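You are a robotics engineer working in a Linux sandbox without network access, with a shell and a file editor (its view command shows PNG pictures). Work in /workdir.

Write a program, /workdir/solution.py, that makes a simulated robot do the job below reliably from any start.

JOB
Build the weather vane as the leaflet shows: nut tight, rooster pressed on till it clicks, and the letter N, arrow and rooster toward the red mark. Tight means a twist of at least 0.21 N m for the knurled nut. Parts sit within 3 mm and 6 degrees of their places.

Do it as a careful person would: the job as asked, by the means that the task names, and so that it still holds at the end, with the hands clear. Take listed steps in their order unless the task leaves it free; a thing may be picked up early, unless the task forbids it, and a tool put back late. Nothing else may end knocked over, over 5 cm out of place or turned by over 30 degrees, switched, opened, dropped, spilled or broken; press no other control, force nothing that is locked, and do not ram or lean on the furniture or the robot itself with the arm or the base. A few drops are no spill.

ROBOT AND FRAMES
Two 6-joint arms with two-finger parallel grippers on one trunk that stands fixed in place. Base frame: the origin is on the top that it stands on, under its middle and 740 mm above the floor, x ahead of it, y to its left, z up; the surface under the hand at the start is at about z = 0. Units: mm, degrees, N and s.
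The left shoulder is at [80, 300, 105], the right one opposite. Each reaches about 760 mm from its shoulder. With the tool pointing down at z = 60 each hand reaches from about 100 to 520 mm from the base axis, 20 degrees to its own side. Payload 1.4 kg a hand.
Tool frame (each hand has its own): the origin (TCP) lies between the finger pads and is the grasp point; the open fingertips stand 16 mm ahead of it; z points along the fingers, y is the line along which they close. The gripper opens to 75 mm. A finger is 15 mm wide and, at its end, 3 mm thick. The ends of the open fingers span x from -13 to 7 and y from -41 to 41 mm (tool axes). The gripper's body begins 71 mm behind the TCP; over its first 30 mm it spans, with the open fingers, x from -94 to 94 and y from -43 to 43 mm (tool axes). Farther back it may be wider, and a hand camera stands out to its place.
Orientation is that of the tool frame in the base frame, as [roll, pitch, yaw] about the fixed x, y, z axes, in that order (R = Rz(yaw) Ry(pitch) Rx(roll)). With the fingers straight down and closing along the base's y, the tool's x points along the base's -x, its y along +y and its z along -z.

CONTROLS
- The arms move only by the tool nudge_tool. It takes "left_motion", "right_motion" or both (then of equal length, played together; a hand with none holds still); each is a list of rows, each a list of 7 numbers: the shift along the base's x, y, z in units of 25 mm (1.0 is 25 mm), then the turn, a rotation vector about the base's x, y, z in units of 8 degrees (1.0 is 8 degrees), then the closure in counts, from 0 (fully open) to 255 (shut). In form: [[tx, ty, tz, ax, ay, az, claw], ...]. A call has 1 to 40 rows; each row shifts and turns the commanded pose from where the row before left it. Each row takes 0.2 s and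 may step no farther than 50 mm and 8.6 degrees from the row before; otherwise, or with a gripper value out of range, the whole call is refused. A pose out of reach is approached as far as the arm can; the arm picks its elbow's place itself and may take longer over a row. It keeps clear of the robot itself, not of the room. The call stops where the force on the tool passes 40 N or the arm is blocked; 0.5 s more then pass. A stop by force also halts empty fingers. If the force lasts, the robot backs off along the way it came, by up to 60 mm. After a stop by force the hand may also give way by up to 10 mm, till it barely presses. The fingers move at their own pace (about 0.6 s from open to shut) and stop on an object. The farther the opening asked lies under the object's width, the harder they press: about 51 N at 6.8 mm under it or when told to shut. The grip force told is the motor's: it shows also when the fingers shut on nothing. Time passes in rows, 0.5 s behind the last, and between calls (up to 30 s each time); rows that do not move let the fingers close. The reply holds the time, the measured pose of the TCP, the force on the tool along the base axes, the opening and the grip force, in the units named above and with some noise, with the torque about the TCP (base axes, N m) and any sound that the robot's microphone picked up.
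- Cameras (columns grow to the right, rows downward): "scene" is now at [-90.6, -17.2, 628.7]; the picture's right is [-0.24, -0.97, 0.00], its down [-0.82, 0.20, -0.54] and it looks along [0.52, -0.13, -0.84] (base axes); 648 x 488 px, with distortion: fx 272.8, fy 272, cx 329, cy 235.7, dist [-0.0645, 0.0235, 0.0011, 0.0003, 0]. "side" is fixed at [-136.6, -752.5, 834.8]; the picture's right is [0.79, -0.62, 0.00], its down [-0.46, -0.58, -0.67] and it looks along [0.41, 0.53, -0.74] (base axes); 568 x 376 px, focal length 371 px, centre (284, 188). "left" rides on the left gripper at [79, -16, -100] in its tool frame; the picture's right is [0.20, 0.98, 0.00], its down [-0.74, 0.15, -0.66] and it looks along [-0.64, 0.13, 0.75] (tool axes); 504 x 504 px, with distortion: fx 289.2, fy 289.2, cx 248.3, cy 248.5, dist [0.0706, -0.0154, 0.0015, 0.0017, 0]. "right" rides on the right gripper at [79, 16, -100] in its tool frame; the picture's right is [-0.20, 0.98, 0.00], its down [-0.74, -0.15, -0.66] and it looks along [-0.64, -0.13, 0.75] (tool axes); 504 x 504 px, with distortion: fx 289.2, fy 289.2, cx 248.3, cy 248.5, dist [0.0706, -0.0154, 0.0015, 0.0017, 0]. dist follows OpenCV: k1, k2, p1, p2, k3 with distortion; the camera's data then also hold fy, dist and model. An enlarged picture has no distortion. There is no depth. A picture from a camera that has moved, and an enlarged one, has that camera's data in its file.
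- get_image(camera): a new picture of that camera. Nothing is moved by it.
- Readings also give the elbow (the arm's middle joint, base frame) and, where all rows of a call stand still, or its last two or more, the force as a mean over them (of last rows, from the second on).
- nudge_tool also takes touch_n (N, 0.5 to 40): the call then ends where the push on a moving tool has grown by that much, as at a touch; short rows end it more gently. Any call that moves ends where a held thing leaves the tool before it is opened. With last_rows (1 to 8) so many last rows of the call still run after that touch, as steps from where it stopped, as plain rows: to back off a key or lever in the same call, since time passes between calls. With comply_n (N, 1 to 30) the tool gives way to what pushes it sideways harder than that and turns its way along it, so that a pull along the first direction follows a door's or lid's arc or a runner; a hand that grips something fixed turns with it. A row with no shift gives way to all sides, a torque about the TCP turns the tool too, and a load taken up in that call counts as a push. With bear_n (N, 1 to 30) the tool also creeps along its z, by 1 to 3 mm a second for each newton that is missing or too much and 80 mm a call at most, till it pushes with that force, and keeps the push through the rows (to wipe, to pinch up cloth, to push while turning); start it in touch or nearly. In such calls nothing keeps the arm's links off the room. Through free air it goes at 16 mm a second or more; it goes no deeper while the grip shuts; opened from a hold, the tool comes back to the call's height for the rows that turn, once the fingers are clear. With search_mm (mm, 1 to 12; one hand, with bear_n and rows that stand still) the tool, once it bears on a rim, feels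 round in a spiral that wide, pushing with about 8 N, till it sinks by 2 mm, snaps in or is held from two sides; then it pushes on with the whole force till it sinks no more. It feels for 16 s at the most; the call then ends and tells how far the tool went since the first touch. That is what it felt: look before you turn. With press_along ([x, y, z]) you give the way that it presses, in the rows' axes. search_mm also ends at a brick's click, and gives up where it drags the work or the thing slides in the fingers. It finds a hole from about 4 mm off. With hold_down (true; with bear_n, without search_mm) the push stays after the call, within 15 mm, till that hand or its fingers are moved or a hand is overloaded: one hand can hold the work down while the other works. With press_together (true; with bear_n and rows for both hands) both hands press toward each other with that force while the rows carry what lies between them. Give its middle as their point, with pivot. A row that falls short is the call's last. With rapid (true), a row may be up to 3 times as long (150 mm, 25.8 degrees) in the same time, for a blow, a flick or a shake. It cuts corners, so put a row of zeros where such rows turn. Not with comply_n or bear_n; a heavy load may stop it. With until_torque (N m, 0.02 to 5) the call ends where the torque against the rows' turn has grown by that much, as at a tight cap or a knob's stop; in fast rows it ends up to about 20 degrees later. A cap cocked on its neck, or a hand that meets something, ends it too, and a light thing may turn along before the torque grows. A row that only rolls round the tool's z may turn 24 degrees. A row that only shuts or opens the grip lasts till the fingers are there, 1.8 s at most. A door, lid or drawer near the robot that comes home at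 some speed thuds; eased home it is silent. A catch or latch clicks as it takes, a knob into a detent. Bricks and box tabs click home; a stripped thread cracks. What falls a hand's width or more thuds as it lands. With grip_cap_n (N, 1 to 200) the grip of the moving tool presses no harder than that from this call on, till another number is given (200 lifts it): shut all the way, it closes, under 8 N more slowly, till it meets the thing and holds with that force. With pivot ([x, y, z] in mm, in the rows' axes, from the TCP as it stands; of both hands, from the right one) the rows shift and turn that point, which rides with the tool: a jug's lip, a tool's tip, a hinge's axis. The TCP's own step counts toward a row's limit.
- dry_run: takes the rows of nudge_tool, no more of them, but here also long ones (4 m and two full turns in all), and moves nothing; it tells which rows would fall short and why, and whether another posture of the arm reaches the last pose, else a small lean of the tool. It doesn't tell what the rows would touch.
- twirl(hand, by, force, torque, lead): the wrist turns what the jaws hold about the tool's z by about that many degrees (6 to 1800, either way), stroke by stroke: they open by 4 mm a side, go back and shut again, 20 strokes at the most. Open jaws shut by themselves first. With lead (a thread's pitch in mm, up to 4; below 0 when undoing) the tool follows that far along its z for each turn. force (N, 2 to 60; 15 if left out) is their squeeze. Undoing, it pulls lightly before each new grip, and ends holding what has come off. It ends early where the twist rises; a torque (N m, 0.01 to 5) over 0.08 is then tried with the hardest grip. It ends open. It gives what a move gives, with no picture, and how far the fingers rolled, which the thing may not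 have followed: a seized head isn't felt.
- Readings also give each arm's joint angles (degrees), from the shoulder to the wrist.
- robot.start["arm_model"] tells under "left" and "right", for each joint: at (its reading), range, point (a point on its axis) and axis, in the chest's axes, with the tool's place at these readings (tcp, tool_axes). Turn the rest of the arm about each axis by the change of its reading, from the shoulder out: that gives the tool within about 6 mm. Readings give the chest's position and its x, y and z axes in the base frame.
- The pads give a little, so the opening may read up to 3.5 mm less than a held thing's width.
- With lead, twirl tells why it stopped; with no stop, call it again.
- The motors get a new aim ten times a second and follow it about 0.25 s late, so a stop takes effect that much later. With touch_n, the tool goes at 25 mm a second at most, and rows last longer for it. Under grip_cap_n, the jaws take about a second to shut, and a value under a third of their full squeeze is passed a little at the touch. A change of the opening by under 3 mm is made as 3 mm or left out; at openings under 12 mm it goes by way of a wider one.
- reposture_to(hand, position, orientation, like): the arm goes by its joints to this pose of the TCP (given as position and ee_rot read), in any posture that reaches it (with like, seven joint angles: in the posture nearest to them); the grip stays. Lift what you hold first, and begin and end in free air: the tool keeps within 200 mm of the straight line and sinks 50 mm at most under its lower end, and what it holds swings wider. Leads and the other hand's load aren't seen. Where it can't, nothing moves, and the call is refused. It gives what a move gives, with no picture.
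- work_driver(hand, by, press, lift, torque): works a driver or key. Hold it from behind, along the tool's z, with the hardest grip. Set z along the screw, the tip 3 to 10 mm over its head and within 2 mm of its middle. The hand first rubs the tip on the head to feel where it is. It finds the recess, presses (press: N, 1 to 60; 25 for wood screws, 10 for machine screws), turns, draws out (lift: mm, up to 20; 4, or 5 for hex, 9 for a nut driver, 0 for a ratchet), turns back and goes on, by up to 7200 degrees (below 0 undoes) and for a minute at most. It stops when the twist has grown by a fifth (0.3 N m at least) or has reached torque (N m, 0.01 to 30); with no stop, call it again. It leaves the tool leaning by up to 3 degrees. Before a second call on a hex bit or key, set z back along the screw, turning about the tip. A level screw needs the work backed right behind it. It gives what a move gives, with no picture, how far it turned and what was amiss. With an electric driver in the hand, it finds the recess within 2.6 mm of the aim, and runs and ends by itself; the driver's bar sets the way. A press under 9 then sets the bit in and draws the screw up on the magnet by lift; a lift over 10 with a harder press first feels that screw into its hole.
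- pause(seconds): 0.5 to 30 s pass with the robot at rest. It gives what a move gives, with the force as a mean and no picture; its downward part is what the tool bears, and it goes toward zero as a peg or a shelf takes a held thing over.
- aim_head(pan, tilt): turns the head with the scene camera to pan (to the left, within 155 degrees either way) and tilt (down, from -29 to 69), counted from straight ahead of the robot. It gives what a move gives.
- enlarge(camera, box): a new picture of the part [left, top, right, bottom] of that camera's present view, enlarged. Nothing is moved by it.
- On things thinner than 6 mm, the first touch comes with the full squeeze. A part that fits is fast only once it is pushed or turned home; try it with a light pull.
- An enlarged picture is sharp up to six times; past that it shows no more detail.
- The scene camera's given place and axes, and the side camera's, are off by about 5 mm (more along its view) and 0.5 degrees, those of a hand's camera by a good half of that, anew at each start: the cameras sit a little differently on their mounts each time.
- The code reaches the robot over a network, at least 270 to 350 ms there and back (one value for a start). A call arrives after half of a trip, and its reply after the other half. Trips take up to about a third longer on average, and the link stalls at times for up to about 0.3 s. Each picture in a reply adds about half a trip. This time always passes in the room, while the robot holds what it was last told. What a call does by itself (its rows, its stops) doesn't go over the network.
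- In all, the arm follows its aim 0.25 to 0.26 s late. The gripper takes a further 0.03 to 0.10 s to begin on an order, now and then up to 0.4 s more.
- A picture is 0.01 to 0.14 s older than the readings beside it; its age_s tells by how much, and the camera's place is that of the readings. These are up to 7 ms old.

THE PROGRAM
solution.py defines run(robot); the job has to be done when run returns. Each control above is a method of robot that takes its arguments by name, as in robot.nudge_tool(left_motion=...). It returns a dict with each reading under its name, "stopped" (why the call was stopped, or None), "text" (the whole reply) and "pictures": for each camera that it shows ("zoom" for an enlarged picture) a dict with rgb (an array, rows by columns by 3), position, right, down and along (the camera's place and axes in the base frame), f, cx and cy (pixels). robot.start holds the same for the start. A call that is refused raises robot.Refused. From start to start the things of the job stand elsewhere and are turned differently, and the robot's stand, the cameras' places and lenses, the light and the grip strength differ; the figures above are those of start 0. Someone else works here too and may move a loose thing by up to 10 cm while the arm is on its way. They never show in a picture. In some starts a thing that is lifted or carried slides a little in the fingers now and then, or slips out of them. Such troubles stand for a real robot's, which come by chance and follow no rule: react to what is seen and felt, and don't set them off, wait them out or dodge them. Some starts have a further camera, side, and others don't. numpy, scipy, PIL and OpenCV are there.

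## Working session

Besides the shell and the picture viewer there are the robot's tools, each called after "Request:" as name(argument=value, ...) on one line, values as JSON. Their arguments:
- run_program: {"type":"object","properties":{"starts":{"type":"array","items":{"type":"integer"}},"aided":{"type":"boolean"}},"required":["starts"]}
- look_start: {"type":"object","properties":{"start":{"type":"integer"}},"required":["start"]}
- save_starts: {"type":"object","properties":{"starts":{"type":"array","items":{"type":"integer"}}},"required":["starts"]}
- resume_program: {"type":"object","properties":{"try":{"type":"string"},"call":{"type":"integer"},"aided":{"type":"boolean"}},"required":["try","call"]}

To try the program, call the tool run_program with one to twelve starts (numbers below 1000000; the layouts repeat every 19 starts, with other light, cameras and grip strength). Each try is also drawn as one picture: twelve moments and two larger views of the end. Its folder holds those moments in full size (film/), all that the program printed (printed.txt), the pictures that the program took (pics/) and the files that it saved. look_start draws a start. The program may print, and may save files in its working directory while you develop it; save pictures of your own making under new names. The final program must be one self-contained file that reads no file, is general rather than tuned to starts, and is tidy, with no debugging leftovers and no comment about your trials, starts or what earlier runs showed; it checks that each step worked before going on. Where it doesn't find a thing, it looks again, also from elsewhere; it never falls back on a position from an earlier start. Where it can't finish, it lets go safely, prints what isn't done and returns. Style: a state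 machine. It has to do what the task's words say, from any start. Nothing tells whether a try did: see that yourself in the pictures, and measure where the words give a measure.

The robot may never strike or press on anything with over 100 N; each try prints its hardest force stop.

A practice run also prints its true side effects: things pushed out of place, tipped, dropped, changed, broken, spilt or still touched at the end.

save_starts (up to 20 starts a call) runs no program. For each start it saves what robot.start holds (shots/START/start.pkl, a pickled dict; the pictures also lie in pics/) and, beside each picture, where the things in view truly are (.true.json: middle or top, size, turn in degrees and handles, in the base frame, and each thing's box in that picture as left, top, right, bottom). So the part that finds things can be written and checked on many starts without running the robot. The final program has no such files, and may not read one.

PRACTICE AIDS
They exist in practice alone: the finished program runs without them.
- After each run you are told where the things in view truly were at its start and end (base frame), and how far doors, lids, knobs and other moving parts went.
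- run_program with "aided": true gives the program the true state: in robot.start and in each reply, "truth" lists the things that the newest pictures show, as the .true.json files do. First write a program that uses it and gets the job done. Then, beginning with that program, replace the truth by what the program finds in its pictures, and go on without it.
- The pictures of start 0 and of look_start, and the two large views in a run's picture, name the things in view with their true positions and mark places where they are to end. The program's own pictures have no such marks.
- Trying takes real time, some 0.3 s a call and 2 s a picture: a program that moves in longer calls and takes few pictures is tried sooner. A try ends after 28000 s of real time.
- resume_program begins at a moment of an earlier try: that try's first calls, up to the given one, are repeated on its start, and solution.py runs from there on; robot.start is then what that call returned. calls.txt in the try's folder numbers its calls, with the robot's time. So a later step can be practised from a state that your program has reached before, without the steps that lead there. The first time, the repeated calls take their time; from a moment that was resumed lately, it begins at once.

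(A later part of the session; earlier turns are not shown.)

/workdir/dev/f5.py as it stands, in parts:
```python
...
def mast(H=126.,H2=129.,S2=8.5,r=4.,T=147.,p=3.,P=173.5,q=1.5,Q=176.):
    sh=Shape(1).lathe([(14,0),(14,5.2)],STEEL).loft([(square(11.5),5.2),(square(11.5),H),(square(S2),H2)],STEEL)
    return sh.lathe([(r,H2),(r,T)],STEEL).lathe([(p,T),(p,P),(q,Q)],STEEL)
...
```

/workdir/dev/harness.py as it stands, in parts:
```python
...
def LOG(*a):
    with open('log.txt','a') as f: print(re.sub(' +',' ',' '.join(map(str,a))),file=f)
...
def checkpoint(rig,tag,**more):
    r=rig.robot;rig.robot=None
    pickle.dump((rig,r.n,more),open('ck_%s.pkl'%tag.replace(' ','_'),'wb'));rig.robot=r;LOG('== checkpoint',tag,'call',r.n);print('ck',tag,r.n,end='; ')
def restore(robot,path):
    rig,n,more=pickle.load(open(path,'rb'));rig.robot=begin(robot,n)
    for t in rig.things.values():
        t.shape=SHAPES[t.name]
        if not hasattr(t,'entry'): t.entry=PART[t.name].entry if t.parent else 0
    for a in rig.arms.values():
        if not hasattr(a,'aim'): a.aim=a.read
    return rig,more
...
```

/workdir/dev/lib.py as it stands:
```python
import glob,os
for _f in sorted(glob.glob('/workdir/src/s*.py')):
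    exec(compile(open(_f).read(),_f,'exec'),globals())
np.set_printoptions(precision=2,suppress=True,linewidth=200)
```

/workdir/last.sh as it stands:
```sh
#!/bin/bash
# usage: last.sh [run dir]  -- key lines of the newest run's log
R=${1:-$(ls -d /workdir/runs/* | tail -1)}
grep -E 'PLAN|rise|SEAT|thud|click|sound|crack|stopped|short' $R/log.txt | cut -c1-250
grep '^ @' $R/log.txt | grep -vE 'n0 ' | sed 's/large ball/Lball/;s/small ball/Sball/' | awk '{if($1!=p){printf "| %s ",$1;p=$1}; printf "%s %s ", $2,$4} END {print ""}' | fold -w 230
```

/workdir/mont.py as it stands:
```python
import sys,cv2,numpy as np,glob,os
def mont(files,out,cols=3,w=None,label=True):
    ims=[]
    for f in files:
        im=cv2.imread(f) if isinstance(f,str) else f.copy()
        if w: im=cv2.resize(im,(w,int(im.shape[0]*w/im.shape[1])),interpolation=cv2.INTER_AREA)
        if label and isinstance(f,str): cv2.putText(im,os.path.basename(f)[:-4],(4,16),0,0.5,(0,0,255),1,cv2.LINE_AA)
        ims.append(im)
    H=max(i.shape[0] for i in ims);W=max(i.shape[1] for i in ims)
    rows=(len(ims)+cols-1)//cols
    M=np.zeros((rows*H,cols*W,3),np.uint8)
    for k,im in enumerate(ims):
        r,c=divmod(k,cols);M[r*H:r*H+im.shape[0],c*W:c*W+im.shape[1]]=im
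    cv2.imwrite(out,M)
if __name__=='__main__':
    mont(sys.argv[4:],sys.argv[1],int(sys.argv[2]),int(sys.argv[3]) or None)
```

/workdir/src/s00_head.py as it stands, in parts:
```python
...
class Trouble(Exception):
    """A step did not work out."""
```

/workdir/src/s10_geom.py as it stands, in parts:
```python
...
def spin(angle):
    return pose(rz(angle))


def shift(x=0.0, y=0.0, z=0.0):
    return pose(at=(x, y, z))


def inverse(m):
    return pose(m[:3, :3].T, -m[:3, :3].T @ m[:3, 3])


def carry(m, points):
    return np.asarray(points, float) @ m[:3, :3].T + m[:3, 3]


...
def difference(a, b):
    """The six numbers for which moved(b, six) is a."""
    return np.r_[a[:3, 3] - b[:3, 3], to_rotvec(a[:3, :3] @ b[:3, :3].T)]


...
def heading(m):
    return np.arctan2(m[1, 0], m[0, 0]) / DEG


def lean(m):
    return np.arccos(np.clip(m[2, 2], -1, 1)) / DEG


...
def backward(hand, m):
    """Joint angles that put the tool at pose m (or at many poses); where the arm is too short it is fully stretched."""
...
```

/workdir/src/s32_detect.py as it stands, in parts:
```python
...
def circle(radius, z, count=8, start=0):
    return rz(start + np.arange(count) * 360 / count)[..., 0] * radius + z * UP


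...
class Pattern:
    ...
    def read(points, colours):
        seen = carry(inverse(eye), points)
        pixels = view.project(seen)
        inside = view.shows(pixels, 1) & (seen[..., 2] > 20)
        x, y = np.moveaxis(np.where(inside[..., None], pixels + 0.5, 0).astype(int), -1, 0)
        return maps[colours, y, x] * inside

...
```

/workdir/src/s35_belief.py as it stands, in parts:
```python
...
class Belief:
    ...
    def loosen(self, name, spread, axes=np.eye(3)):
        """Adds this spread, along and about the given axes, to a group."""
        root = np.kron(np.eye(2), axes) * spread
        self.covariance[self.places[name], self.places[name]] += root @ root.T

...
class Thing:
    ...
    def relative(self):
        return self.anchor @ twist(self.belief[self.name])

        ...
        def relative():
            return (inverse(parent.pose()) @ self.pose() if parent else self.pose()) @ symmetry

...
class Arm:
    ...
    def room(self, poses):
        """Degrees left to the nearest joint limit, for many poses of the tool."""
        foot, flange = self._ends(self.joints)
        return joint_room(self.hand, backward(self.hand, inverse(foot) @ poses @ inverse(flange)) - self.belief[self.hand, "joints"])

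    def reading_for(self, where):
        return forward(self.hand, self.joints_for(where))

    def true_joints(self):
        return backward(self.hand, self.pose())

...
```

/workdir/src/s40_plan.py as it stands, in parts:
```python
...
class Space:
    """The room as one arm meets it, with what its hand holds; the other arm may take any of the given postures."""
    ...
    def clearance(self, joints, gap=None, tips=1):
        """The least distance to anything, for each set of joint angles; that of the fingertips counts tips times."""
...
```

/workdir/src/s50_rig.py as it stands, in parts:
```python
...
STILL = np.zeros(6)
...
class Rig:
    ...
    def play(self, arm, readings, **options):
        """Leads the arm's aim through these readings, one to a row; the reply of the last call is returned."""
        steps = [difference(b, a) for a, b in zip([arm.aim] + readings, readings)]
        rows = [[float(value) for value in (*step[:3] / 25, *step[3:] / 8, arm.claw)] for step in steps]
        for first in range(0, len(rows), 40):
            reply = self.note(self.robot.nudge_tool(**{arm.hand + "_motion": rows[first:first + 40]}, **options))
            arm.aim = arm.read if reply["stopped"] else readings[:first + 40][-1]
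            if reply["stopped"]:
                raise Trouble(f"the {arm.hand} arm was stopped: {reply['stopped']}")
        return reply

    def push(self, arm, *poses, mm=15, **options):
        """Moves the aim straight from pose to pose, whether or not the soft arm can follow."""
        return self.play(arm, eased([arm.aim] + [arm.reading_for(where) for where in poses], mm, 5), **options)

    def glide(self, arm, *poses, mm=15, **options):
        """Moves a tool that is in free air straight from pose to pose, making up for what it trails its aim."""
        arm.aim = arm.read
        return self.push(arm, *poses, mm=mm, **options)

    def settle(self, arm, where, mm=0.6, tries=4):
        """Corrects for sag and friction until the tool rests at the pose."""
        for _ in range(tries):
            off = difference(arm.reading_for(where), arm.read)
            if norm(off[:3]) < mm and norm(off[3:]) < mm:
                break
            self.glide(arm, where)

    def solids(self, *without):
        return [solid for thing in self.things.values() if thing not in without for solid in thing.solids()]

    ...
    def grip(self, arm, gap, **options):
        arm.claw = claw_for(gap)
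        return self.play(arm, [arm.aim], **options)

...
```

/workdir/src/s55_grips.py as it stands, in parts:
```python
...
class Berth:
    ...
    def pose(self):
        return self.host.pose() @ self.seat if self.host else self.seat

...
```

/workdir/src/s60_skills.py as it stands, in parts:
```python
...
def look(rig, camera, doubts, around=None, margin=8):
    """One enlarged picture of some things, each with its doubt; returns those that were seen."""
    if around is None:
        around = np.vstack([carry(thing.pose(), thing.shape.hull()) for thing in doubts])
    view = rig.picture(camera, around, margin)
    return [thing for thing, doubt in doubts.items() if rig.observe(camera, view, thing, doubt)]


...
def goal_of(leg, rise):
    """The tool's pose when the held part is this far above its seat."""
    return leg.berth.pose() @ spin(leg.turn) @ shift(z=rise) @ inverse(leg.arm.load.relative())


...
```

Request:
resume_program(try="010_start9", call=173)

```text
start 9: the program ran to its end; ended at 680 s after 243 calls; force stops 0; side effects: vane nut is still touched; picture: runs/012_start9/film.png
truly, at the start (base frame, mm): vane mast middle [366.0, 63.0, 115.0], turned -77.0 degrees; spacer sleeve middle [275.0, -77.0, 13.0], turned -78.0 degrees; large copper ball middle [307.0, -560.0, 25.0], turned -151.0 degrees; compass cross middle [288.0, -260.0, 12.0], turned 33.0 degrees; north letter middle [253.0, 149.0, 41.0], turned -77.0 degrees; east letter middle [281.0, 32.0, 41.0], turned -77.0 degrees; south letter middle [239.0, 207.0, 41.0], turned -77.0 degrees; west letter middle [267.0, 90.0, 41.0], turned -77.0 degrees; small copper ball middle [461.0, -396.0, 16.0], turned -63.0 degrees; vane arrow middle [491.0,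 136.0, 23.0], turned 109.0 degrees; knurled nut middle [261.0, -434.0, 7.0], turned -79.0 degrees; copper rooster middle [334.0, 198.0, 70.0], turned -77.0 degrees; letter holder middle [304.0, 130.0, 22.0], turned -77.0 degrees; weather vane leaflet middle [670.0, -293.0, 133.0], turned -104.0 degrees; arrow stand middle [543.0, 85.0, 16.0], turned -71.0 degrees; porch watering can middle [740.0, 300.0, 151.0], turned -85.0 degrees
truly, at the end (base frame, mm): vane mast middle [390.0, -100.0, 128.0], turned -91.0 degrees; spacer sleeve middle [390.0, -100.0, 74.0], turned -84.0 degrees; large copper ball middle [390.0, -100.0, 111.0], turned -89.0 degrees; compass cross middle [390.0, -100.0, 149.0], turned -1.0 degrees; north letter middle [567.0, -192.0, 3.0], turned 39.0 degrees; east letter middle [387.0, -185.0, 170.0], turned 89.0 degrees; south letter middle [304.0, -98.0, 167.0], turned -1.0 degrees; west letter middle [391.0, -15.0, 169.0], turned -93.0 degrees; small copper ball middle [390.0, -100.0, 177.0], turned -14.0 degrees; vane arrow middle [491.0, 136.0, 23.0], turned 109.0 degrees; knurled nut middle [390.0, -100.0, 244.0], turned -12.0 degrees; copper rooster middle [334.0, 197.0, 70.0], turned -77.0 degrees; letter holder middle [303.0, 129.0, 22.0], turned -77.0 degrees; arrow stand middle [543.0, 85.0, 16.0], turned -71.0 degrees; weather vane leaflet middle [670.0, -293.0, 133.0], turned -104.0 degrees
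ck lined S 192; ck S 198; ck lined N 230; ck N 236; ck lined W 268; ck W 274; ck lined E 307; ck E 313; ck lined E 344; ck E 350; ck lined small ball 380; ck small ball 387; ck lined nut 416;
```

```bash
cd /workdir; ./last.sh
```

```text
PLAN S left 52 6 0 0 1.262333855215636 True
rise 6 [-0. -0.04 1.09 0.26 -0.39 -0.34]
rise -1.5 [ 0.4 -0.25 0.94 0.3 -0.5 -0.26]
SEAT S [ 0.62 0.62 -2.76 0.1 -1.79 0.29]
PLAN N right 56 30 0 0 2.0125233705326853 True
rise 6 [ 1.53 0.78 2.48 0.21 -0.31 -0.02]
rise -1.5 [ 2.83 3.09 5.91 1.29 -0.93 0.35]
#234 t392.3 r n5 d[ -0.5 -34.3 20.4 -0.3 -0. 0. ] c112 -> p[476.8, -137.3, 204.4] F[0.8, 0.6, 0.4] M[0.01, 0.01, 0.02] gap42.1/0 heard: thud
SEAT N [ 14.6 0.73 2.88 -4.23 0.98 -17.41]
PLAN W left 44 6 0 180 0.5528214199730778 True
rise 6 [ 0.09 0.15 0.29 -0.01 -0.17 -0.09]
rise -1.5 [ 1.19 -0.56 1.89 -0.18 -0.58 0.03]
SEAT W [ 0.55 0.34 -2.35 -1.67 -1.58 -2.22]
PLAN E left 8 6 0 0 2.183486723715937 False
rise 6 [ 0.13 -0.49 0.89 -0.04 -0.22 -0.07]
rise -1.5 [ 0.13 -0.51 2.91 -0.17 -0.27 -0.09]
SEAT E [ 0.15 -0.12 2.06 -0.5 -0.01 -1.29]
PLAN E right 48 28.0 0 0 0.9948405069499013 True
rise 6 [-1.06 -0.14 -0.81 -0.09 0.06 -0.03]
rise -1.5 [-0.18 -0.08 -0.3 -0.1 -0.04 -0.13]
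SEAT E [-0.08 0.31 -0.5 -0.42 -1.2 0.15]
PLAN small ball right 34 40 45 30 0.20596184335899484 True
rise 65 [ 0.09 -0.08 0.51 -0.2 -0.13 -0.18]
rise 32 [-0.09 0.3 0.2 -0.31 -0.08 -0.14]
rise -1.5 [ 0.2 -0.12 0.9 -0.22 -0.03 -0.18]
SEAT small ball [ 2.52 1.15 -0.4 -0.32 -2.1 1.29]
PLAN nut right 30 30.7 45 30 0.6136059746925204 True
| @176 holder 0.51 N 0.80 W 0.83 E 0.92 S 0.87 | @178 holder 0.48 N 0.68 W 0.81 E 0.97 S 0.80 | @186 mast 0.71 cross 0.77 S 0.77 | @192 mast 0.72 cross 0.76 S 0.79 | @198 mast 0.61 cross 0.72 S 0.79 | @201 holder 0.47 rooster 0.75
 W 0.99 N 0.90 | @203 holder 0.53 rooster 0.86 W 0.97 N 0.89 | @210 mast 0.74 cross 0.74 N 0.68 | @211 cross 0.79 N 0.69 | @216 mast 0.72 cross 0.72 N 0.86 | @217 cross 0.84 N 0.67 | @222 mast 0.73 cross 0.69 N 0.78 | @223 cross 0
.81 N 0.70 | @226 mast 0.73 cross 0.71 N 0.78 | @227 cross 0.82 N 0.67 | @235 mast 0.77 cross 0.73 N 0.69 | @236 cross 0.82 N 0.43 | @239 holder 0.68 E 0.69 W 0.90 | @241 holder 0.59 E 0.49 W 0.88 | @248 mast 0.85 cross 0.80 W 0.8
4 | @249 mast 0.68 cross 0.80 W 0.76 | @252 mast 0.81 cross 0.80 W 0.77 | @253 mast 0.62 cross 0.80 W 0.69 | @257 mast 0.76 cross 0.80 W 0.77 | @258 mast 0.79 cross 0.81 W 0.76 | @263 mast 0.83 cross 0.79 W 0.75 | @264 mast 0.85 c
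ross 0.82 W 0.79 | @273 cross 0.71 W 0.70 | @274 mast 0.70 cross 0.74 W 0.80 | @277 holder 0.72 E 0.94 | @279 holder 0.61 E 0.93 | @286 holder 0.59 E 0.72 | @287 holder 0.43 E 0.81 | @292 holder 0.60 E 0.80 | @293 holder 0.47 E 0.
82 | @298 holder 0.60 E 0.75 | @299 holder 0.45 E 0.84 | @303 holder 0.59 E 0.77 | @304 holder 0.49 E 0.86 | @312 holder 0.56 E 0.83 | @313 holder 0.52 E 0.88 | @316 holder 0.39 E 0.93 | @318 holder 0.40 E 0.90 | @326 mast 0.75 cr
oss 0.77 E 0.83 | @327 cross 0.84 E 0.79 | @331 mast 0.72 cross 0.75 E 0.77 | @332 cross 0.82 E 0.75 | @337 mast 0.76 cross 0.50 E 0.79 | @338 cross 0.82 E 0.78 | @342 mast 0.74 cross 0.51 E 0.76 | @343 cross 0.82 E 0.77 | @349 ma
st 0.73 cross 0.67 E 0.89 | @350 cross 0.82 E 0.87 | @353 Sball 0.95 | @355 Sball 0.95 | @361 mast 0.61 Sball 0.98 | @362 mast 0.74 Sball 0.77 | @367 mast 0.62 Sball 0.89 | @368 mast 0.70 Sball 0.75 | @373 mast 0.61 Sball 0.95 | @
374 mast 0.68 Sball 0.82 | @379 mast 0.61 Sball 0.97 | @380 mast 0.65 Sball 0.84 | @386 mast 0.72 Sball 0.88 | @387 mast 0.83 Sball 0.87 | @390 nut 0.94 | @392 nut 0.97 | @399 mast 0.58 nut 0.84 | @400 mast 0.79 nut 0.92 | @403 ma
st 0.63 nut 0.79 | @404 mast 0.67 nut 0.93 | @409 mast 0.53 nut 0.89 | @410 mast 0.74 nut 0.91 | @415 mast 0.59 nut 0.91 | @416 mast 0.66 nut 0.91 
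```

```bash
cd /workdir && R=runs/012_start9 && grep -E '^(#2(0[4-9]|[12][0-9]|3[0-4]) | @2(10|11|16|17|22|23|26|27|35) )' $R/log.txt | grep -v 'n0 ' | cut -c1-170; python3 mont.py v/a.png 3 504 $R/ov/0226.jpg $R/ov/0227.jpg $R/ov/0235.jpg $R/m/0342.png $R/m/0343.png $R/m/0192.png
```

```text
#204 t346.6 r n4 d[ 18.9 2.8 -13.9 0. 0.9 1. ] c102 -> p[241.1, 159.5, 60.5] F[-0.8, 0.3, 1.1] M[-0.01, -0.03, -0.01] gap45.1/0 
#205 t348.4 r n1 d[0. 0. 0. 0. 0. 0.] c255 -> p[241.0, 159.4, 59.7] F[-0.46, 0.44, 1.11] M[-0.06, 0.02, 0.04] gap29.2/55 
#206 t350.5 r n6 d[ 0.4 -0.5 31.1 0. -0. -0. ] c255 -> p[240.5, 157.9, 89.5] F[0.5, 0.7, -1.8] M[0.02, 0.01, -0.01] gap29.2/55 
#207 t360.3 r n40 d[ 231.8 -254.3 116.7 -16.1 0.7 75.2] c255 -> p[472.1, -95.8, 206.5] F[-4.4, 0.1, -3.0] M[0.06, 0.03, -0.01] gap29.2/55 
#208 t361.4 r n1 d[ 2.6 -7. -0.5 -0.6 -0.6 -0.1] c255 -> p[475.1, -102.8, 206.4] F[-2.7, 0.0, -2.3] M[0.03, -0.01, 0.02] gap29.2/55 
#209 t365.6 l n16 d[ 136. -478.8 5.3 1.1 -8.2 -70.5] c0 -> p[360.7, -31.5, 240.7] F[-0.4, -0.8, -0.4] M[0.08, 0.02, -0.04] gap75.1/0 
 @210 mast found 0.74 n184 off[ 0.7 1.7 2.3 -0.1 -0.2 0.1] sd[1.6 1.5 1.8 0.3 0.4 0.3] cpu0.1
 @210 cross found 0.74 n286 off[ 1.2 -1.5 -0.1 -1.4 0.2 0.1] sd[0.4 0.8 1.1 0.3 0.3 0.3] cpu0.0
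 @210 N found 0.68 n330 off[ 0.5 -4. -3.6 0.6 -0.3 -0.7] sd[3.1 3. 2.7 2.2 2. 4. ] cpu0.1
 @211 cross found 0.79 n467 off[ 0.6 -1.5 0.4 0.2 0.7 -1.7] sd[1.4 0.9 1.2 0.4 0.3 0.4] cpu0.1
 @211 N found 0.69 n375 off[-2.6 -0.5 -0.4 -1.1 1.1 0.1] sd[1.4 2.5 2.6 4. 1.7 1.7] cpu0.1
#212 t368.4 r n2 d[ 3. -1.4 -6.7 0.4 -1. 0.2] c255 -> p[477.5, -104.3, 198.8] F[2.7, -0.1, 0.1] M[-0.03, 0.04, -0.03] gap29.2/55 
#213 t369.5 r n1 d[-0.7 0.1 1.6 0.4 -0.3 0.3] c255 -> p[476.7, -104.8, 199.8] F[-1.3, 0.9, -1.4] M[-0.04, 0.03, -0.01] gap29.2/55 
#214 t370.6 r n1 d[ 0.1 0.6 0.6 -0.1 0.2 -0.2] c255 -> p[476.9, -104.2, 201.2] F[-5.9, 0.5, -2.9] M[0.06, -0.01, 0.0] gap29.2/55 
#215 t371.7 r n1 d[-0.1 0. -0.8 0. 0.2 -0.1] c255 -> p[477.7, -103.8, 201.3] F[-2.7, -0.5, -0.5] M[0.02, -0.01, 0.0] gap29.2/55 
 @216 mast found 0.72 n181 off[-0. -0. 0.5 0.1 -0.2 0.1] sd[0.3 1. 1.2 0.3 0.4 0.2] cpu0.1
 @216 cross found 0.72 n280 off[ 1.4 -1.1 -0.2 -1.2 0.1 0. ] sd[0.3 0.7 1. 0.3 0.3 0.2] cpu0.0
 @216 N found 0.86 n279 off[-0.9 0.3 -0.6 0. -0.5 -0.1] sd[2.4 2.5 1.9 2. 1.6 3.8] cpu0.1
 @217 cross found 0.84 n448 off[ 3.1 -1.2 0.4 0.5 0.7 -1.6] sd[1.1 0.7 1. 0.4 0.3 0.3] cpu0.1
 @217 N found 0.67 n392 off[-0.1 -0.1 0.1 -1.4 0.1 -0.1] sd[0.7 2.5 2.6 3.9 1.7 1.6] cpu0.1
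#218 t374.3 r n1 d[ 1.3 -0.1 -1.9 0.2 0.2 0.2] c255 -> p[478.3, -103.8, 199.2] F[-0.6, 0.3, 0.0] M[-0.04, 0.02, -0.02] gap29.2/55 
#219 t375.4 r n1 d[-0.9 0.1 0.9 -0.2 -0.1 0.2] c255 -> p[478.7, -103.0, 200.0] F[-3.8, 0.3, -1.9] M[0.02, -0.02, 0.0] gap29.2/55 
#220 t376.4 r n1 d[-1.3 -0.7 0.1 -0.1 -0.2 -0.1] c255 -> p[477.4, -103.4, 198.6] F[2.3, -0.1, 0.7] M[-0.03, -0.02, 0.0] gap29.2/55 
#221 t377.5 r n1 d[-0. -0.3 1.5 0. -0.4 -0.2] c255 -> p[477.0, -103.7, 201.4] F[3.4, -0.9, 0.9] M[0.05, 0.0, 0.01] gap29.2/55 
 @222 mast found 0.73 n178 off[-0. -0.2 0.5 0.1 -0.1 0. ] sd[0.3 0.9 1.1 0.3 0.3 0.2] cpu0.1
 @222 cross found 0.69 n277 off[ 1.5 -1. -0.3 -1.1 0.2 -0. ] sd[0.3 0.7 1. 0.3 0.3 0.2] cpu0.0
 @222 N found 0.78 n265 off[ 0. -0.9 -0.1 0.2 -0.2 -0.1] sd[2.4 2.5 1.8 2. 1.6 3.8] cpu0.1
 @223 cross found 0.81 n445 off[ 3.6 -1.3 0.6 0.6 0.8 -1.4] sd[1. 0.7 1. 0.4 0.3 0.3] cpu0.1
 @223 N found 0.70 n387 off[-0. 0. -0. -1. 0.3 0. ] sd[0.7 2.5 2.6 3.9 1.7 1.6] cpu0.1
#224 t380.0 r n1 d[ 2.2 -0.2 -0.8 0.3 0.1 -0. ] c255 -> p[477.9, -104.9, 200.3] F[-1.7, -0.4, -0.9] M[0.01, 0.04, -0.02] gap29.2/55 
#225 t381.1 r n1 d[-0.2 1. 0.4 -0. -0. 0.2] c255 -> p[477.9, -103.9, 200.5] F[0.8, -0.3, -0.2] M[0.0, -0.01, 0.02] gap29.2/56 
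 @226 mast found 0.73 n178 off[ 0. -0.2 0.4 0.1 -0.1 0. ] sd[0.2 0.9 1. 0.3 0.3 0.2] cpu0.1
 @226 cross found 0.71 n271 off[ 1.5 -1. -0.3 -1.1 0.2 -0.1] sd[0.3 0.6 0.9 0.3 0.3 0.2] cpu0.0
 @226 N found 0.78 n261 off[ 0.4 0.3 -0.1 -0.2 0.1 -0.1] sd[2.4 2.5 1.7 2. 1.6 3.8] cpu0.1
 @227 cross found 0.82 n437 off[ 3.2 -1. 0.6 0.6 0.7 -1.5] sd[0.9 0.7 0.9 0.4 0.3 0.3] cpu0.1
 @227 N found 0.67 n392 off[ 0. -0.1 0. -0.2 0.4 0.1] sd[0.7 2.5 2.6 3.9 1.6 1.6] cpu0.1
#228 t383.7 r n1 d[ 0.8 -0.8 -0.6 0.2 0.1 -0. ] c255 -> p[478.6, -104.9, 200.4] F[-0.4, 0.4, -0.9] M[-0.02, 0.01, -0.01] gap29.2/55 
#229 t384.8 r n1 d[-1.1 0.5 0. -0.1 0. 0.1] c255 -> p[477.8, -104.5, 198.5] F[2.7, -1.3, 0.4] M[-0.01, 0.02, 0.01] gap29.2/55 
#230 t385.9 r n1 d[-0.3 0.1 1.9 -0.1 -0. 0. ] c255 -> p[477.6, -104.1, 200.7] F[0.6, 0.3, -0.9] M[-0.02, -0.02, 0.03] gap29.2/55 
#231 t387.7 r n5 d[ 0. 0. -12. -0. 0. -0.] c255 -> p[479.0, -103.6, 191.0] F[4.6, -0.4, 2.6] M[-0.07, 0.01, 0.02] gap29.2/55 
#232 t389.2 r n3 d[-0. 0. -7.5 -0. 0. -0. ] c255 -> p[480.1, -101.3, 187.0] F[1.6, -0.9, 4.9] M[-0.08, 0.02, -0.01] gap29.2/55 
#233 t390.5 r n1 d[0. 0. 0. 0. 0. 0.] c112 -> p[478.7, -101.8, 185.0] F[-1.77, 0.07, 0.08] M[0.04, -0.07, 0.02] gap42.1/0 
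#234 t392.3 r n5 d[ -0.5 -34.3 20.4 -0.3 -0. 0. ] c112 -> p[476.8, -137.3, 204.4] F[0.8, 0.6, 0.4] M[0.01, 0.01, 0.02] gap42.1/0 heard: thud
 @235 mast found 0.77 n158 off[-0.1 -0.1 0.2 0.1 -0.1 0. ] sd[0.2 0.9 1. 0.3 0.3 0.2] cpu0.1
 @235 cross found 0.73 n185 off[ 1.6 0. -1.3 -0.6 0.6 -0.2] sd[0.3 0.6 0.9 0.3 0.3 0.2] cpu0.0
 @235 N found 0.69 n384 off[ 4.8 6.7 11.6 1.8 -17.8 -2.5] sd[4. 1.3 4.2 1.7 4.7 1.6] cpu0.1
```

View /workdir/v/a.png

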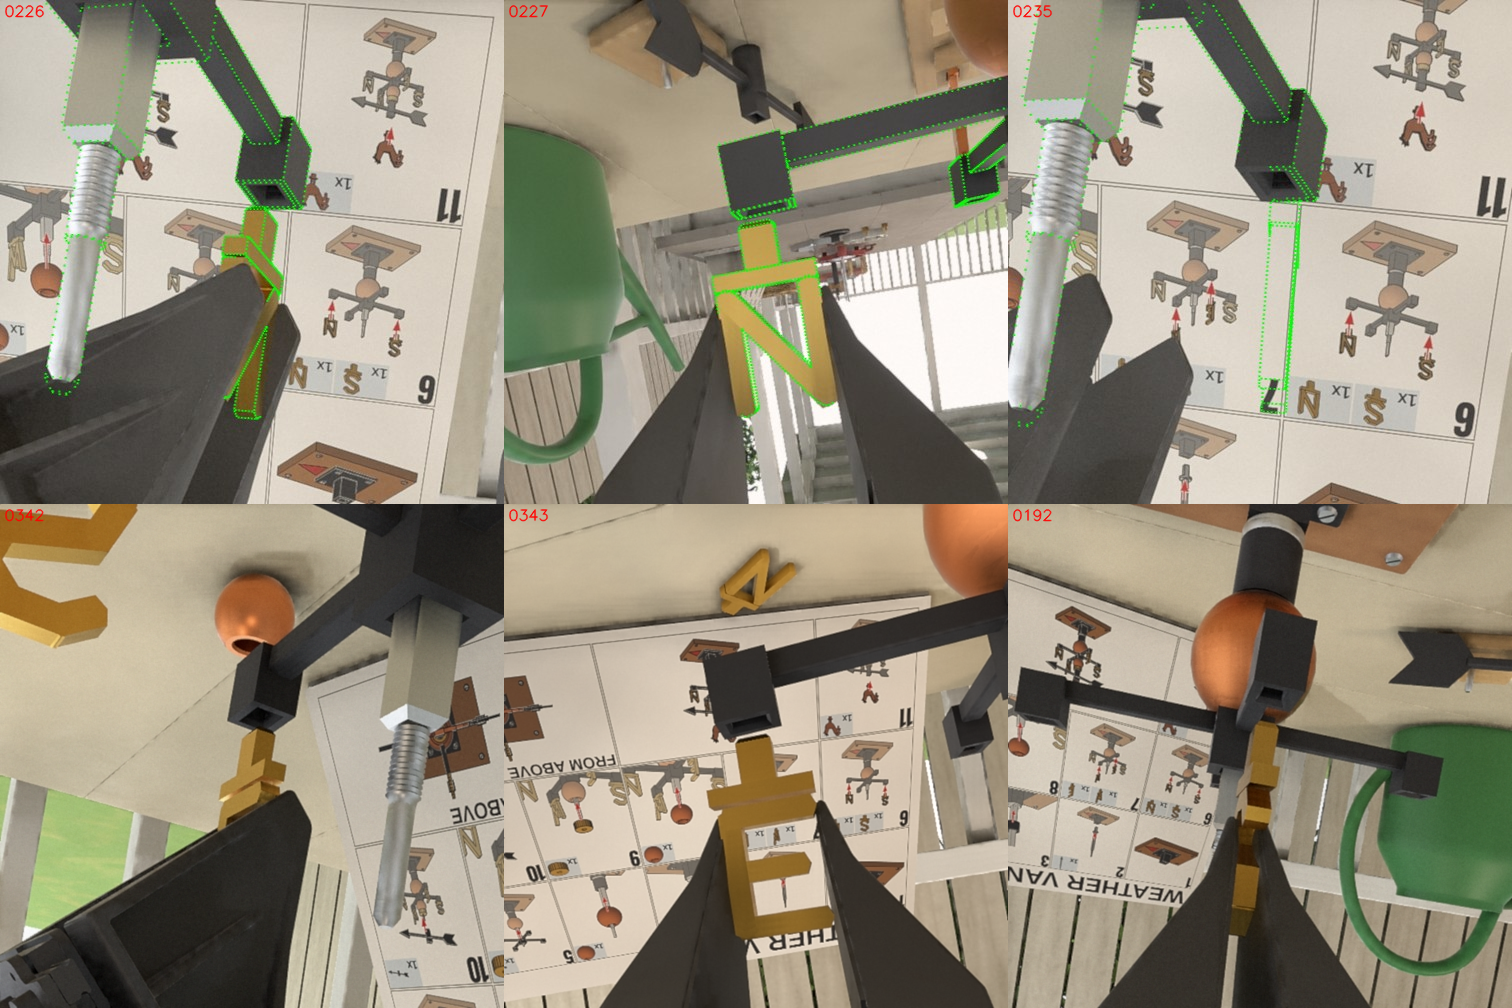

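```bash
cd /workdir
python3 - <<'E'
s=open('src/s50_rig.py').read()
s=s.replace('''            if reply["stopped"]:
                raise Trouble(f"the {arm.hand} arm was stopped: {reply['stopped']}")
        return reply''','''            if reply["stopped"] and options:
                break
            if reply["stopped"]:
                raise Trouble(f"the {arm.hand} arm was stopped: {reply['stopped']}")
        return reply''')
s=s.replace('''    def push(self, arm, *poses, mm=15, **options):''','''    def push(self, arm, *poses, mm=15, degrees=5, **options):''').replace("for where in poses], mm, 5), **options)","for where in poses], mm, degrees), **options)")
s=s.replace("    def glide(self, arm, *poses, mm=15, **options):","    def glide(self, arm, *poses, **options):").replace("return self.push(arm, *poses, mm=mm, **options)","return self.push(arm, *poses, **options)")
open('src/s50_rig.py','w').write(s)
E
cat > solution.py <<'E'
import sys;sys.path.insert(0,'/workdir/dev')
from harness import *
def run(robot):
    rig,more=restore(robot,'/workdir/runs/012_start9/ck_lined_nut.pkl')
    leg=more['leg'];arm=leg.arm;nut=rig.things['nut'];mast=rig.things['mast'];cams=[rig.cameras['left'],rig.cameras['right']]
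    def see():
        rig.belief.loosen('nut',(.5,.5,2,1,1,0) if nut.parent is mast else (1,1,1,1,1,1));rig.belief.loosen('mast',(.2,.2,0,.5,.5,0))
        for c in cams[:1]: look(rig,c,{mast:STILL,rig.things['small ball']:NUDGED,nut:SLID},carry(mast.pose(),circle(25,140)),30)
        rel=inverse(mast.pose())@nut.pose();LOG('NUT',rel[:3,3],lean(rel));return rel[2,3]
    for rise in (30,16,8):
        rig.push(arm,goal_of(leg,rise),mm=6);LOG('rise',rise,difference(arm.pose(),goal_of(leg,rise)))
    z=see()
    tool=inverse(nut.relative())
    turns=np.arange(-100,101,5)+leg.turn
    def at(t,z,tool): return mast.pose()@shift(z=z)@spin(t)@tool
    P=np.array([at(t,137,leg.hold.tool) for t in turns]);P2=np.array([at(t,148,leg.hold.tool) for t in turns])
    clear=Space('right',44,rig.solids(nut,mast,rig.things['small ball']),[rig.arms['left'].true_joints()]).clearance(backward('right',P))
    ok=(np.minimum(arm.room(P),arm.room(P2))>4)&(clear>8);LOG(np.c_[turns,arm.room(P2),clear].T.round())
    lo,hi=turns[ok].min(),turns[ok].max();LOG('range',lo,hi)
    rig.push(arm,*[at(t,z-2,tool) for t in np.linspace(leg.turn,hi,8)],degrees=7)
    rig.push(arm,*[at(t,z-2.5,tool) for t in np.linspace(hi,lo,16)],degrees=7)
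    z=see();nut.put(mast,shift(z=z),(.3,.3,1,1,1,1),40);arm.load=None;tool=leg.hold.tool
    for k in range(30):
        rig.grip(arm,44)
        rig.glide(arm,*[at(t,z,tool) for t in np.linspace(lo,hi,16)],degrees=8,mm=30)
        rig.grip(arm,0,grip_cap_n=14)
        r=rig.push(arm,*[at(t,z-1.5*(hi-t)/(hi-lo),tool) for t in np.linspace(hi,lo,16)],degrees=7,until_torque=0.3)
        LOG('STROKE',k,r['stopped'],difference(arm.pose(),at(lo,z-1.5,tool)))
        if k%3==0 or r['stopped']: z=see()
        if r['stopped'] and z<138: break
    checkpoint(rig,'tight',leg=leg,lo=lo,hi=hi,z=z)
E
```

```text
(no output)
```

Request:
resume_program(try="012_start9", call=416)

```text
start 9: the program ran to its end; ended at 953 s after 99 calls; force stops 0; side effects: vane mast is still touched; picture: runs/013_start9/film.png
truly, at the start (base frame, mm): vane mast middle [366.0, 63.0, 115.0], turned -77.0 degrees; spacer sleeve middle [275.0, -77.0, 13.0], turned -78.0 degrees; large copper ball middle [307.0, -560.0, 25.0], turned -151.0 degrees; compass cross middle [288.0, -260.0, 12.0], turned 33.0 degrees; north letter middle [253.0, 149.0, 41.0], turned -77.0 degrees; east letter middle [281.0, 32.0, 41.0], turned -77.0 degrees; south letter middle [239.0, 207.0, 41.0], turned -77.0 degrees; west letter middle [267.0, 90.0, 41.0], turned -77.0 degrees; small copper ball middle [461.0, -396.0, 16.0], turned -63.0 degrees; vane arrow middle [491.0, 136.0, 23.0], turned 109.0 degrees; knurled nut middle [261.0, -434.0, 7.0], turned -79.0 degrees; copper rooster middle [334.0, 198.0, 70.0], turned -77.0 degrees; letter holder middle [304.0, 130.0, 22.0], turned -77.0 degrees; weather vane leaflet middle [670.0, -293.0, 133.0], turned -104.0 degrees; arrow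 stand middle [543.0, 85.0, 16.0], turned -71.0 degrees; porch watering can middle [740.0, 300.0, 151.0], turned -85.0 degrees
truly, at the end (base frame, mm): vane mast middle [388.0, -98.0, 128.0], turned -90.0 degrees; spacer sleeve middle [390.0, -99.0, 74.0], turned -83.0 degrees; large copper ball middle [388.0, -98.0, 112.0], turned -88.0 degrees; compass cross middle [388.0, -98.0, 149.0], turned 0.0 degrees; north letter middle [567.0, -192.0, 3.0], turned 39.0 degrees; east letter middle [387.0, -182.0, 172.0], turned 90.0 degrees; south letter middle [303.0, -97.0, 168.0], turned 0.0 degrees; west letter middle [388.0, -12.0, 168.0], turned -90.0 degrees; small copper ball middle [387.0, -97.0, 177.0], turned -14.0 degrees; vane arrow middle [491.0, 136.0, 23.0], turned 109.0 degrees; knurled nut middle [386.0, -96.0, 199.0], turned -16.0 degrees; copper rooster middle [334.0, 197.0, 70.0], turned -77.0 degrees; letter holder middle [303.0, 129.0, 22.0], turned -77.0 degrees; arrow stand middle [543.0, 85.0, 16.0], turned -71.0 degrees; weather vane leaflet middle [670.0, -293.0, 133.0], turned -104.0 degrees
ck tight 515;
```

```bash
cd /workdir; R=$(ls -d runs/* | tail -1); head -32 $R/log.txt | cut -c1-230; grep -E 'NUT|STROKE|heard' $R/log.txt | cut -c1-200; tail -22 $R/log.txt | cut -c1-260
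```

```text
#417 t681.4 r n5 d[ 0.2 0.1 -14.7 0.2 -0.1 0. ] c255 -> p[386.3, -98.7, 248.8] F[1.9, 1.3, 1.6] M[-0.03, 0.05, 0.01] gap29.2/55 
rise 30 [-0.79 -1.34 -1.2 -0.33 0.49 -0.05]
#418 t683.3 r n5 d[ -0. 0.2 -14.1 -0. 0. -0. ] c255 -> p[386.2, -98.5, 234.2] F[1.9, 0.8, 0.8] M[-0.01, 0.04, -0.03] gap29.2/55 
rise 16 [-0.84 -1.3 -1.74 -0.32 0.47 -0.05]
#419 t685.0 r n4 d[-0. 0.1 -8.1 -0. 0. -0. ] c255 -> p[386.5, -98.2, 226.5] F[2.9, 1.8, 1.8] M[-0.1, 0.02, -0.05] gap29.2/55 
rise 8 [-0.49 -1.09 -1.44 -0.08 0.26 0. ]
 @420 small ball found 0.85 n195 off[-2.3 -0.6 -0.1 0.2 1.4 0.1] sd[4.2 1.2 4.3 1.6 6. 1.3] cpu0.0
 @420 nut found 0.89 n100 off[ 1. 0. -1.1 -0. -0. 0.4] sd[2.8 2.8 1.9 2. 3.5 4.1] cpu0.0
NUT [ 1.08 0.28 142.19] 0.3534206129734795
[[-70. -65. -60. -55. -50. -45. -40. -35. -30. -25. -20. -15. -10. -5. 0. 5. 10. 15. 20. 25. 30. 35. 40. 45. 50. 55. 60. 65. 70. 75. 80. 85. 90. 95. 100. 105. 110. 115. 120.
 125. 130.]
 [-39. -37. -35. -25. -19. -14. -9. -5. -1. 3. 6. 10. 13. 15. 17. 19. 21. 22. 23. 24. 24. 24. 24. 23. 22. 21. 19. 17. 15. 13. 10. 6. 3. -1. -5. -9. -14. -19. -25.
 -36. -38.]
 [-11. -14. -14. -11. -6. -0. 7. 15. 20. 24. 28. 32. 37. 37. 37. 37. 37. 36. 36. 36. 36. 36. 36. 36. 35. 34. 33. 33. 33. 34. 36. 37. 37. 37. 36. 36. 36. 36. 36.
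 36. 36.]]
range -20 85
#421 t688.7 r n11 d[ 4.1 -4.1 -6.9 -2.9 -1.6 55.1] c255 -> p[391.7, -101.5, 223.2] F[-2.5, -0.1, -0.8] M[-0.01, -0.05, -0.46] gap30.0/55 
#422 t693.3 r n18 d[ -6.5 9.6 0.6 5.5 3.5 -104.8] c255 -> p[385.2, -92.7, 223.8] F[1.1, 2.6, 5.2] M[-0.12, 0.13, 0.07] gap30.0/55 
 @423 small ball found 0.93 n186 off[ 1. 0.3 0.8 0.7 -0.3 -0.6] sd[4. 1.2 4.3 1.6 5.4 1.2] cpu0.0
 @423 nut found 0.91 n98 off[ 2.1 0.5 0.2 -0. 3.2 -0.8] sd[2.7 3. 2.7 3. 3.6 3.4] cpu0.0
NUT [ 0.88 0.71 142.05] 0.4552996964654084
#424 t695.7 r n1 d[0. 0. 0. 0. 0. 0.] c105 -> p[385.0, -93.0, 224.2] F[-0.14, -0.16, -0.04] M[0.03, -0.02, -0.01] gap44.0/0 
#425 t699.8 r n16 d[ 7.6 -7.9 -1.8 -3.8 -3.3 100.4] c105 -> p[393.5, -100.1, 220.1] F[-3.6, -1.0, -2.5] M[-0.02, 0.0, -0.05] gap44.0/0 
#426 t702.0 r n1 d[0. 0. 0. 0. 0. 0.] c255 {'grip_cap_n': 14} -> p[392.7, -100.1, 220.3] F[-1.16, -0.21, 0.07] M[0.02, -0.08, -0.02] gap30.0/16 
#427 t706.6 r n18 d[ -5.9 8.2 -0.8 4.1 3.9 -104.9] c255 {'until_torque': 0.3} -> p[387.1, -91.8, 220.2] F[0.9, 0.4, 1.9] M[-0.03, 0.03, 0.07] gap30.0/16 
STROKE 0 None [ 0.41 0.92 -1.38 -0.23 0.26 -0.19]
 @428 small ball found 0.89 n183 off[ 0.4 0.1 -0.4 0.2 0. -0.1] sd[4.1 1.2 4.3 1.4 5.1 1.2] cpu0.0
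 @428 nut found 0.90 n93 off[ 1.6 -0. -0.2 0. -0. 0.6] sd[2.5 3.4 1.9 2.6 1.9 3.9] cpu0.0
NUT [ 0.61 0.33 141.8 ] 0.8119200962412259
#429 t708.6 r n1 d[0. 0. 0. 0. 0. 0.] c105 -> p[387.0, -91.7, 219.9] F[0.39, 0.2, 1.36] M[0.02, -0.01, 0.04] gap44.0/0 
#430 t712.6 r n16 d[ 6.9 -8.4 2.2 -3.5 -3.2 105.5] c105 -> p[394.3, -99.9, 220.6] F[-0.8, 0.1, -1.6] M[0.0, -0.06, -0.04] gap44.0/0 
#431 t714.8 r n1 d[0. 0. 0. 0. 0. 0.] c255 {'grip_cap_n': 14} -> p[393.5, -100.2, 220.3] F[-2.02, -0.59, -0.41] M[0.01, -0.07, 0.02] gap30.5/16 
NUT [ 1.08 0.28 142.19] 0.3534206129734795
NUT [ 0.88 0.71 142.05] 0.4552996964654084
STROKE 0 None [ 0.41 0.92 -1.38 -0.23 0.26 -0.19]
NUT [ 0.61 0.33 141.8 ] 0.8119200962412259
STROKE 1 None [-1. 0.54 -0.53 0.32 0.28 0.33]
STROKE 2 None [-0.8 0.44 1.13 0.03 0.27 -0.01]
STROKE 3 None [-1.39 -0.33 1.1 0.32 -0.16 0.25]
NUT [ 0.36 0.28 140.7 ] 0.39199977797039215
STROKE 4 None [-0.56 -0.09 1.53 0.28 0. -0.11]
STROKE 5 None [-0.77 0.19 0.4 0.01 0.46 0.43]
STROKE 6 None [-1.96 -0.59 -0.32 0.29 0.02 0.39]
NUT [ 0.71 0.64 139.83] 1.3027352634136276
STROKE 7 None [ 0.15 0.33 1.99 0.11 -0.14 -0.18]
STROKE 8 None [-0.46 -0.09 -0.43 -0.13 0.17 -0.19]
STROKE 9 None [-0.28 -0.16 0.8 0.13 0.09 0.16]
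NUT [ 0.68 0.87 138.34] 0.7436790826437476
STROKE 10 None [-0.43 -0.41 0.36 -0.15 0.46 0.2 ]
STROKE 11 None [-1.01 -0.29 1.67 0.12 0.01 -0.14]
STROKE 12 None [-1.51 -0.3 0.69 -0.07 0.21 0.41]
NUT [ 0.56 0.95 137.74] 1.287147634174195
STROKE 13 None [ 0.33 -0.61 -0.32 -0.58 0.43 -0.09]
STROKE 14 None [-0.78 -1.16 0.33 -0.04 0.13 0.37]
STROKE 15 None [-0.18 -0.97 0.57 -0.13 0.15 0.12]
NUT [ 0.37 0.75 136.88] 1.021221007675218
STROKE 16 None [ 1.25 -1.81 0.45 -0.41 -0.25 0.05]
STROKE 17 None [ 2.45 -1.19 1.31 0.02 -0.32 -0.2 ]
STROKE 18 None [-0.33 -0.31 0.35 0.05 -0.01 -0.07]
NUT [ 0.29 0.77 136.14] 1.2839008629761615
STROKE 19 None [ 2.2 -2.65 1.1 -0.52 -0.54 0.08]
STROKE 20 stopped in row 14 (right hand): the held thing left the tool; the commanded pose is now the measured one [17.22 -1.85 7.76 -0.95 -3.63 21.02]
NUT [ 0.07 0.7 135.79] 0.9758642581027981
#503 t918.3 r n16 d[ 5.2 -9.6 1.8 -4.5 -1.7 104.8] c105 -> p[391.9, -96.0, 217.0] F[-3.1, -0.9, -3.1] M[0.0, -0.02, -0.03] gap44.0/0 
#504 t920.3 r n1 d[0. 0. 0. 0. 0. 0.] c255 {'grip_cap_n': 14} -> p[391.2, -95.8, 216.6] F[-0.13, -0.06, 0.07] M[-0.02, 0.02, 0.0] gap30.5/16 
#505 t924.8 r n18 d[ -6. 8.1 -1.1 4.3 1.5 -104.9] c255 {'until_torque': 0.3} -> p[385.9, -88.9, 216.6] F[-0.8, -2.3, 0.4] M[0.13, -0.05, 0.07] gap30.2/15 
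STROKE 18 None [-0.33 -0.31 0.35 0.05 -0.01 -0.07]
 @506 small ball found 0.85 n129 off[-0.2 -0.6 1. -5.2 -1.2 0.6] sd[4.1 1.2 4.4 1.5 5.8 1.2] cpu0.0
 @506 nut found 0.88 n113 off[-0.4 -0.8 -0.4 -0. -0. 0.5] sd[2.6 3.3 2.3 2.4 1.9 3.9] cpu0.0
NUT [ 0.29 0.77 136.14] 1.2839008629761615
#507 t926.7 r n1 d[0. 0. 0. 0. 0. 0.] c105 -> p[385.6, -88.5, 216.6] F[-1.25, -1.98, -1.87] M[-0.05, -0.03, -0.03] gap44.3/0 
#508 t930.8 r n16 d[ 4.7 -5.7 0.2 -6.3 -1. 104.9] c105 -> p[390.6, -93.8, 216.8] F[0.6, 0.1, 0.4] M[-0.04, 0.0, -0.05] gap44.3/0 
#509 t933.0 r n1 d[0. 0. 0. 0. 0. 0.] c255 {'grip_cap_n': 14} -> p[391.2, -93.9, 216.6] F[-0.64, -0.2, 0.41] M[0.01, 0.02, -0.02] gap30.0/15 
#510 t938.8 r n18 d[ -6. 8. -1.4 5.4 0.1 -104.9] c255 {'until_torque': 0.3} -> p[386.5, -88.9, 216.5] F[-1.3, -3.2, -0.1] M[0.08, -0.07, 0.0] gap30.5/14 
STROKE 19 None [ 2.2 -2.65 1.1 -0.52 -0.54 0.08]
#511 t940.1 r n1 d[0. 0. 0. 0. 0. 0.] c105 -> p[385.2, -88.2, 214.6] F[1.33, 0.84, 0.86] M[-0.03, 0.02, 0.03] gap44.3/0 
#512 t944.1 r n16 d[ 5.1 -6. 2.2 -4.9 0.4 104.6] c105 -> p[388.8, -91.1, 216.4] F[1.2, 0.2, 1.2] M[0.01, 0.0, 0.0] gap44.3/0 
#513 t946.4 r n1 d[0. 0. 0. 0. 0. 0.] c255 {'grip_cap_n': 14} -> p[390.4, -92.2, 215.5] F[0.41, 0.37, 0.58] M[0.02, -0.03, -0.03] gap30.0/15 
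#514 t952.4 r n18 d[ -6. 8. -1.4 5.4 0.1 -104.9] c255 {'until_torque': 0.3} -> p[401.8, -88.2, 225.0] F[3.8, 1.7, 3.0] M[-0.01, 0.0, -0.04] gap2.4/23 stopped in row 14 (right hand): the held thing left the tool; the commanded pose is now the measured one
STROKE 20 stopped in row 14 (right hand): the held thing left the tool; the commanded pose is now the measured one [17.22 -1.85 7.76 -0.95 -3.63 21.02]
 @515 mast found 0.95 n21 off[ 0.9 0.1 0.1 -0.1 -0.1 1. ] sd[0.6 1.1 1.3 0.8 0.3 0.7] cpu0.1
 @515 small ball found 0.86 n118 off[-0.6 -0. -0.7 -2.5 0.2 1. ] sd[4.1 1.3 4.4 1.7 6.6 1.2] cpu0.0
 @515 nut found 0.92 n171 off[-1.1 -0.5 -0.5 -0.6 -0.1 0.3] sd[2.6 3.3 2.3 2.4 1.9 3.9] cpu0.1
NUT [ 0.07 0.7 135.79] 0.9758642581027981
== checkpoint tight call 515
```

```bash
cd /workdir && python3 - <<'E'
s=open('solution.py').read()
s=s[:s.index("    for k in range(30):")]
s=s.replace("    rig.push(arm,*[at(t,z-2,tool) for t in np.linspace(leg.turn,hi,8)],degrees=7)\n","").replace("for t in np.linspace(hi,lo,16)],degrees=7)\n    z=see()","for t in np.linspace(leg.turn,lo,16)],degrees=7)\n    z=see()").replace("LOG(np.c_[turns,arm.room(P2),clear].T.round())","")
s+='''    for k in range(30):
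        rig.grip(arm,44)
        rig.glide(arm,*[at(t,z,tool) for t in np.linspace(lo,hi,16)],degrees=8,mm=30)
        rig.grip(arm,0,grip_cap_n=30)
        r=rig.push(arm,*[at(t,z-0.8*(hi-t)/(hi-lo),tool) for t in np.linspace(hi,lo,16)],degrees=7,until_torque=0.15)
        LOG('STROKE',k,r['stopped'],difference(arm.pose(),at(lo,z-0.8,tool)))
        z-=0.36
        if k%6==0 or r['stopped']: z=see()
        if r['stopped'] and z<137: break
    rig.grip(arm,44)
    rig.glide(arm,*[at(t,z,tool) for t in np.linspace(heading(inverse(mast.pose())@arm.pose()@inverse(tool)),hi,16)],degrees=8,mm=30)
    rig.settle(arm,at(hi,z,tool))
    rig.grip(arm,0,grip_cap_n=200)
    checkpoint(rig,'tight',leg=leg,lo=lo,hi=hi,z=z)
    for t in np.arange(hi-3,hi-75,-3):
        rig.play(arm,[arm.reading_for(at(t,z,tool))]*3)
        LOG('TURN',t,difference(arm.pose(),at(t,z,tool)),arm.torque,arm.force,arm.gap)
    see()
'''
open('solution.py','w').write(s)
E
```

```text
(no output)
```

Request:
resume_program(try="012_start9", call=416)

```text
start 9: the program ran to its end; ended at 986 s after 124 calls; force stops 0; side effects: vane nut is still touched; picture: runs/014_start9/film.png
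truly, at the start (base frame, mm): vane mast middle [366.0, 63.0, 115.0], turned -77.0 degrees; spacer sleeve middle [275.0, -77.0, 13.0], turned -78.0 degrees; large copper ball middle [307.0, -560.0, 25.0], turned -151.0 degrees; compass cross middle [288.0, -260.0, 12.0], turned 33.0 degrees; north letter middle [253.0, 149.0, 41.0], turned -77.0 degrees; east letter middle [281.0, 32.0, 41.0], turned -77.0 degrees; south letter middle [239.0, 207.0, 41.0], turned -77.0 degrees; west letter middle [267.0, 90.0, 41.0], turned -77.0 degrees; small copper ball middle [461.0, -396.0, 16.0], turned -63.0 degrees; vane arrow middle [491.0, 136.0, 23.0], turned 109.0 degrees; knurled nut middle [261.0, -434.0, 7.0], turned -79.0 degrees; copper rooster middle [334.0, 198.0, 70.0], turned -77.0 degrees; letter holder middle [304.0, 130.0, 22.0], turned -77.0 degrees; weather vane leaflet middle [670.0, -293.0, 133.0], turned -104.0 degrees; arrow stand middle [543.0, 85.0, 16.0], turned -71.0 degrees; porch watering can middle [740.0, 300.0, 151.0], turned -85.0 degrees
truly, at the end (base frame, mm): vane mast middle [388.0, -99.0, 128.0], turned -91.0 degrees; spacer sleeve middle [390.0, -100.0, 74.0], turned -84.0 degrees; large copper ball middle [388.0, -99.0, 111.0], turned -90.0 degrees; compass cross middle [387.0, -100.0, 149.0], turned -2.0 degrees; north letter middle [567.0, -192.0, 3.0], turned 39.0 degrees; east letter middle [384.0, -185.0, 170.0], turned 88.0 degrees; south letter middle [302.0, -97.0, 167.0], turned -2.0 degrees; west letter middle [390.0, -15.0, 169.0], turned -92.0 degrees; small copper ball middle [387.0, -100.0, 176.0], turned -16.0 degrees; vane arrow middle [491.0, 136.0, 23.0], turned 109.0 degrees; knurled nut middle [386.0, -99.0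, 199.0], turned -39.0 degrees; copper rooster middle [334.0, 197.0, 70.0], turned -77.0 degrees; letter holder middle [303.0, 129.0, 22.0], turned -77.0 degrees; arrow stand middle [543.0, 85.0, 16.0], turned -71.0 degrees; weather vane leaflet middle [670.0, -293.0, 133.0], turned -104.0 degrees
ck tight 515;
```

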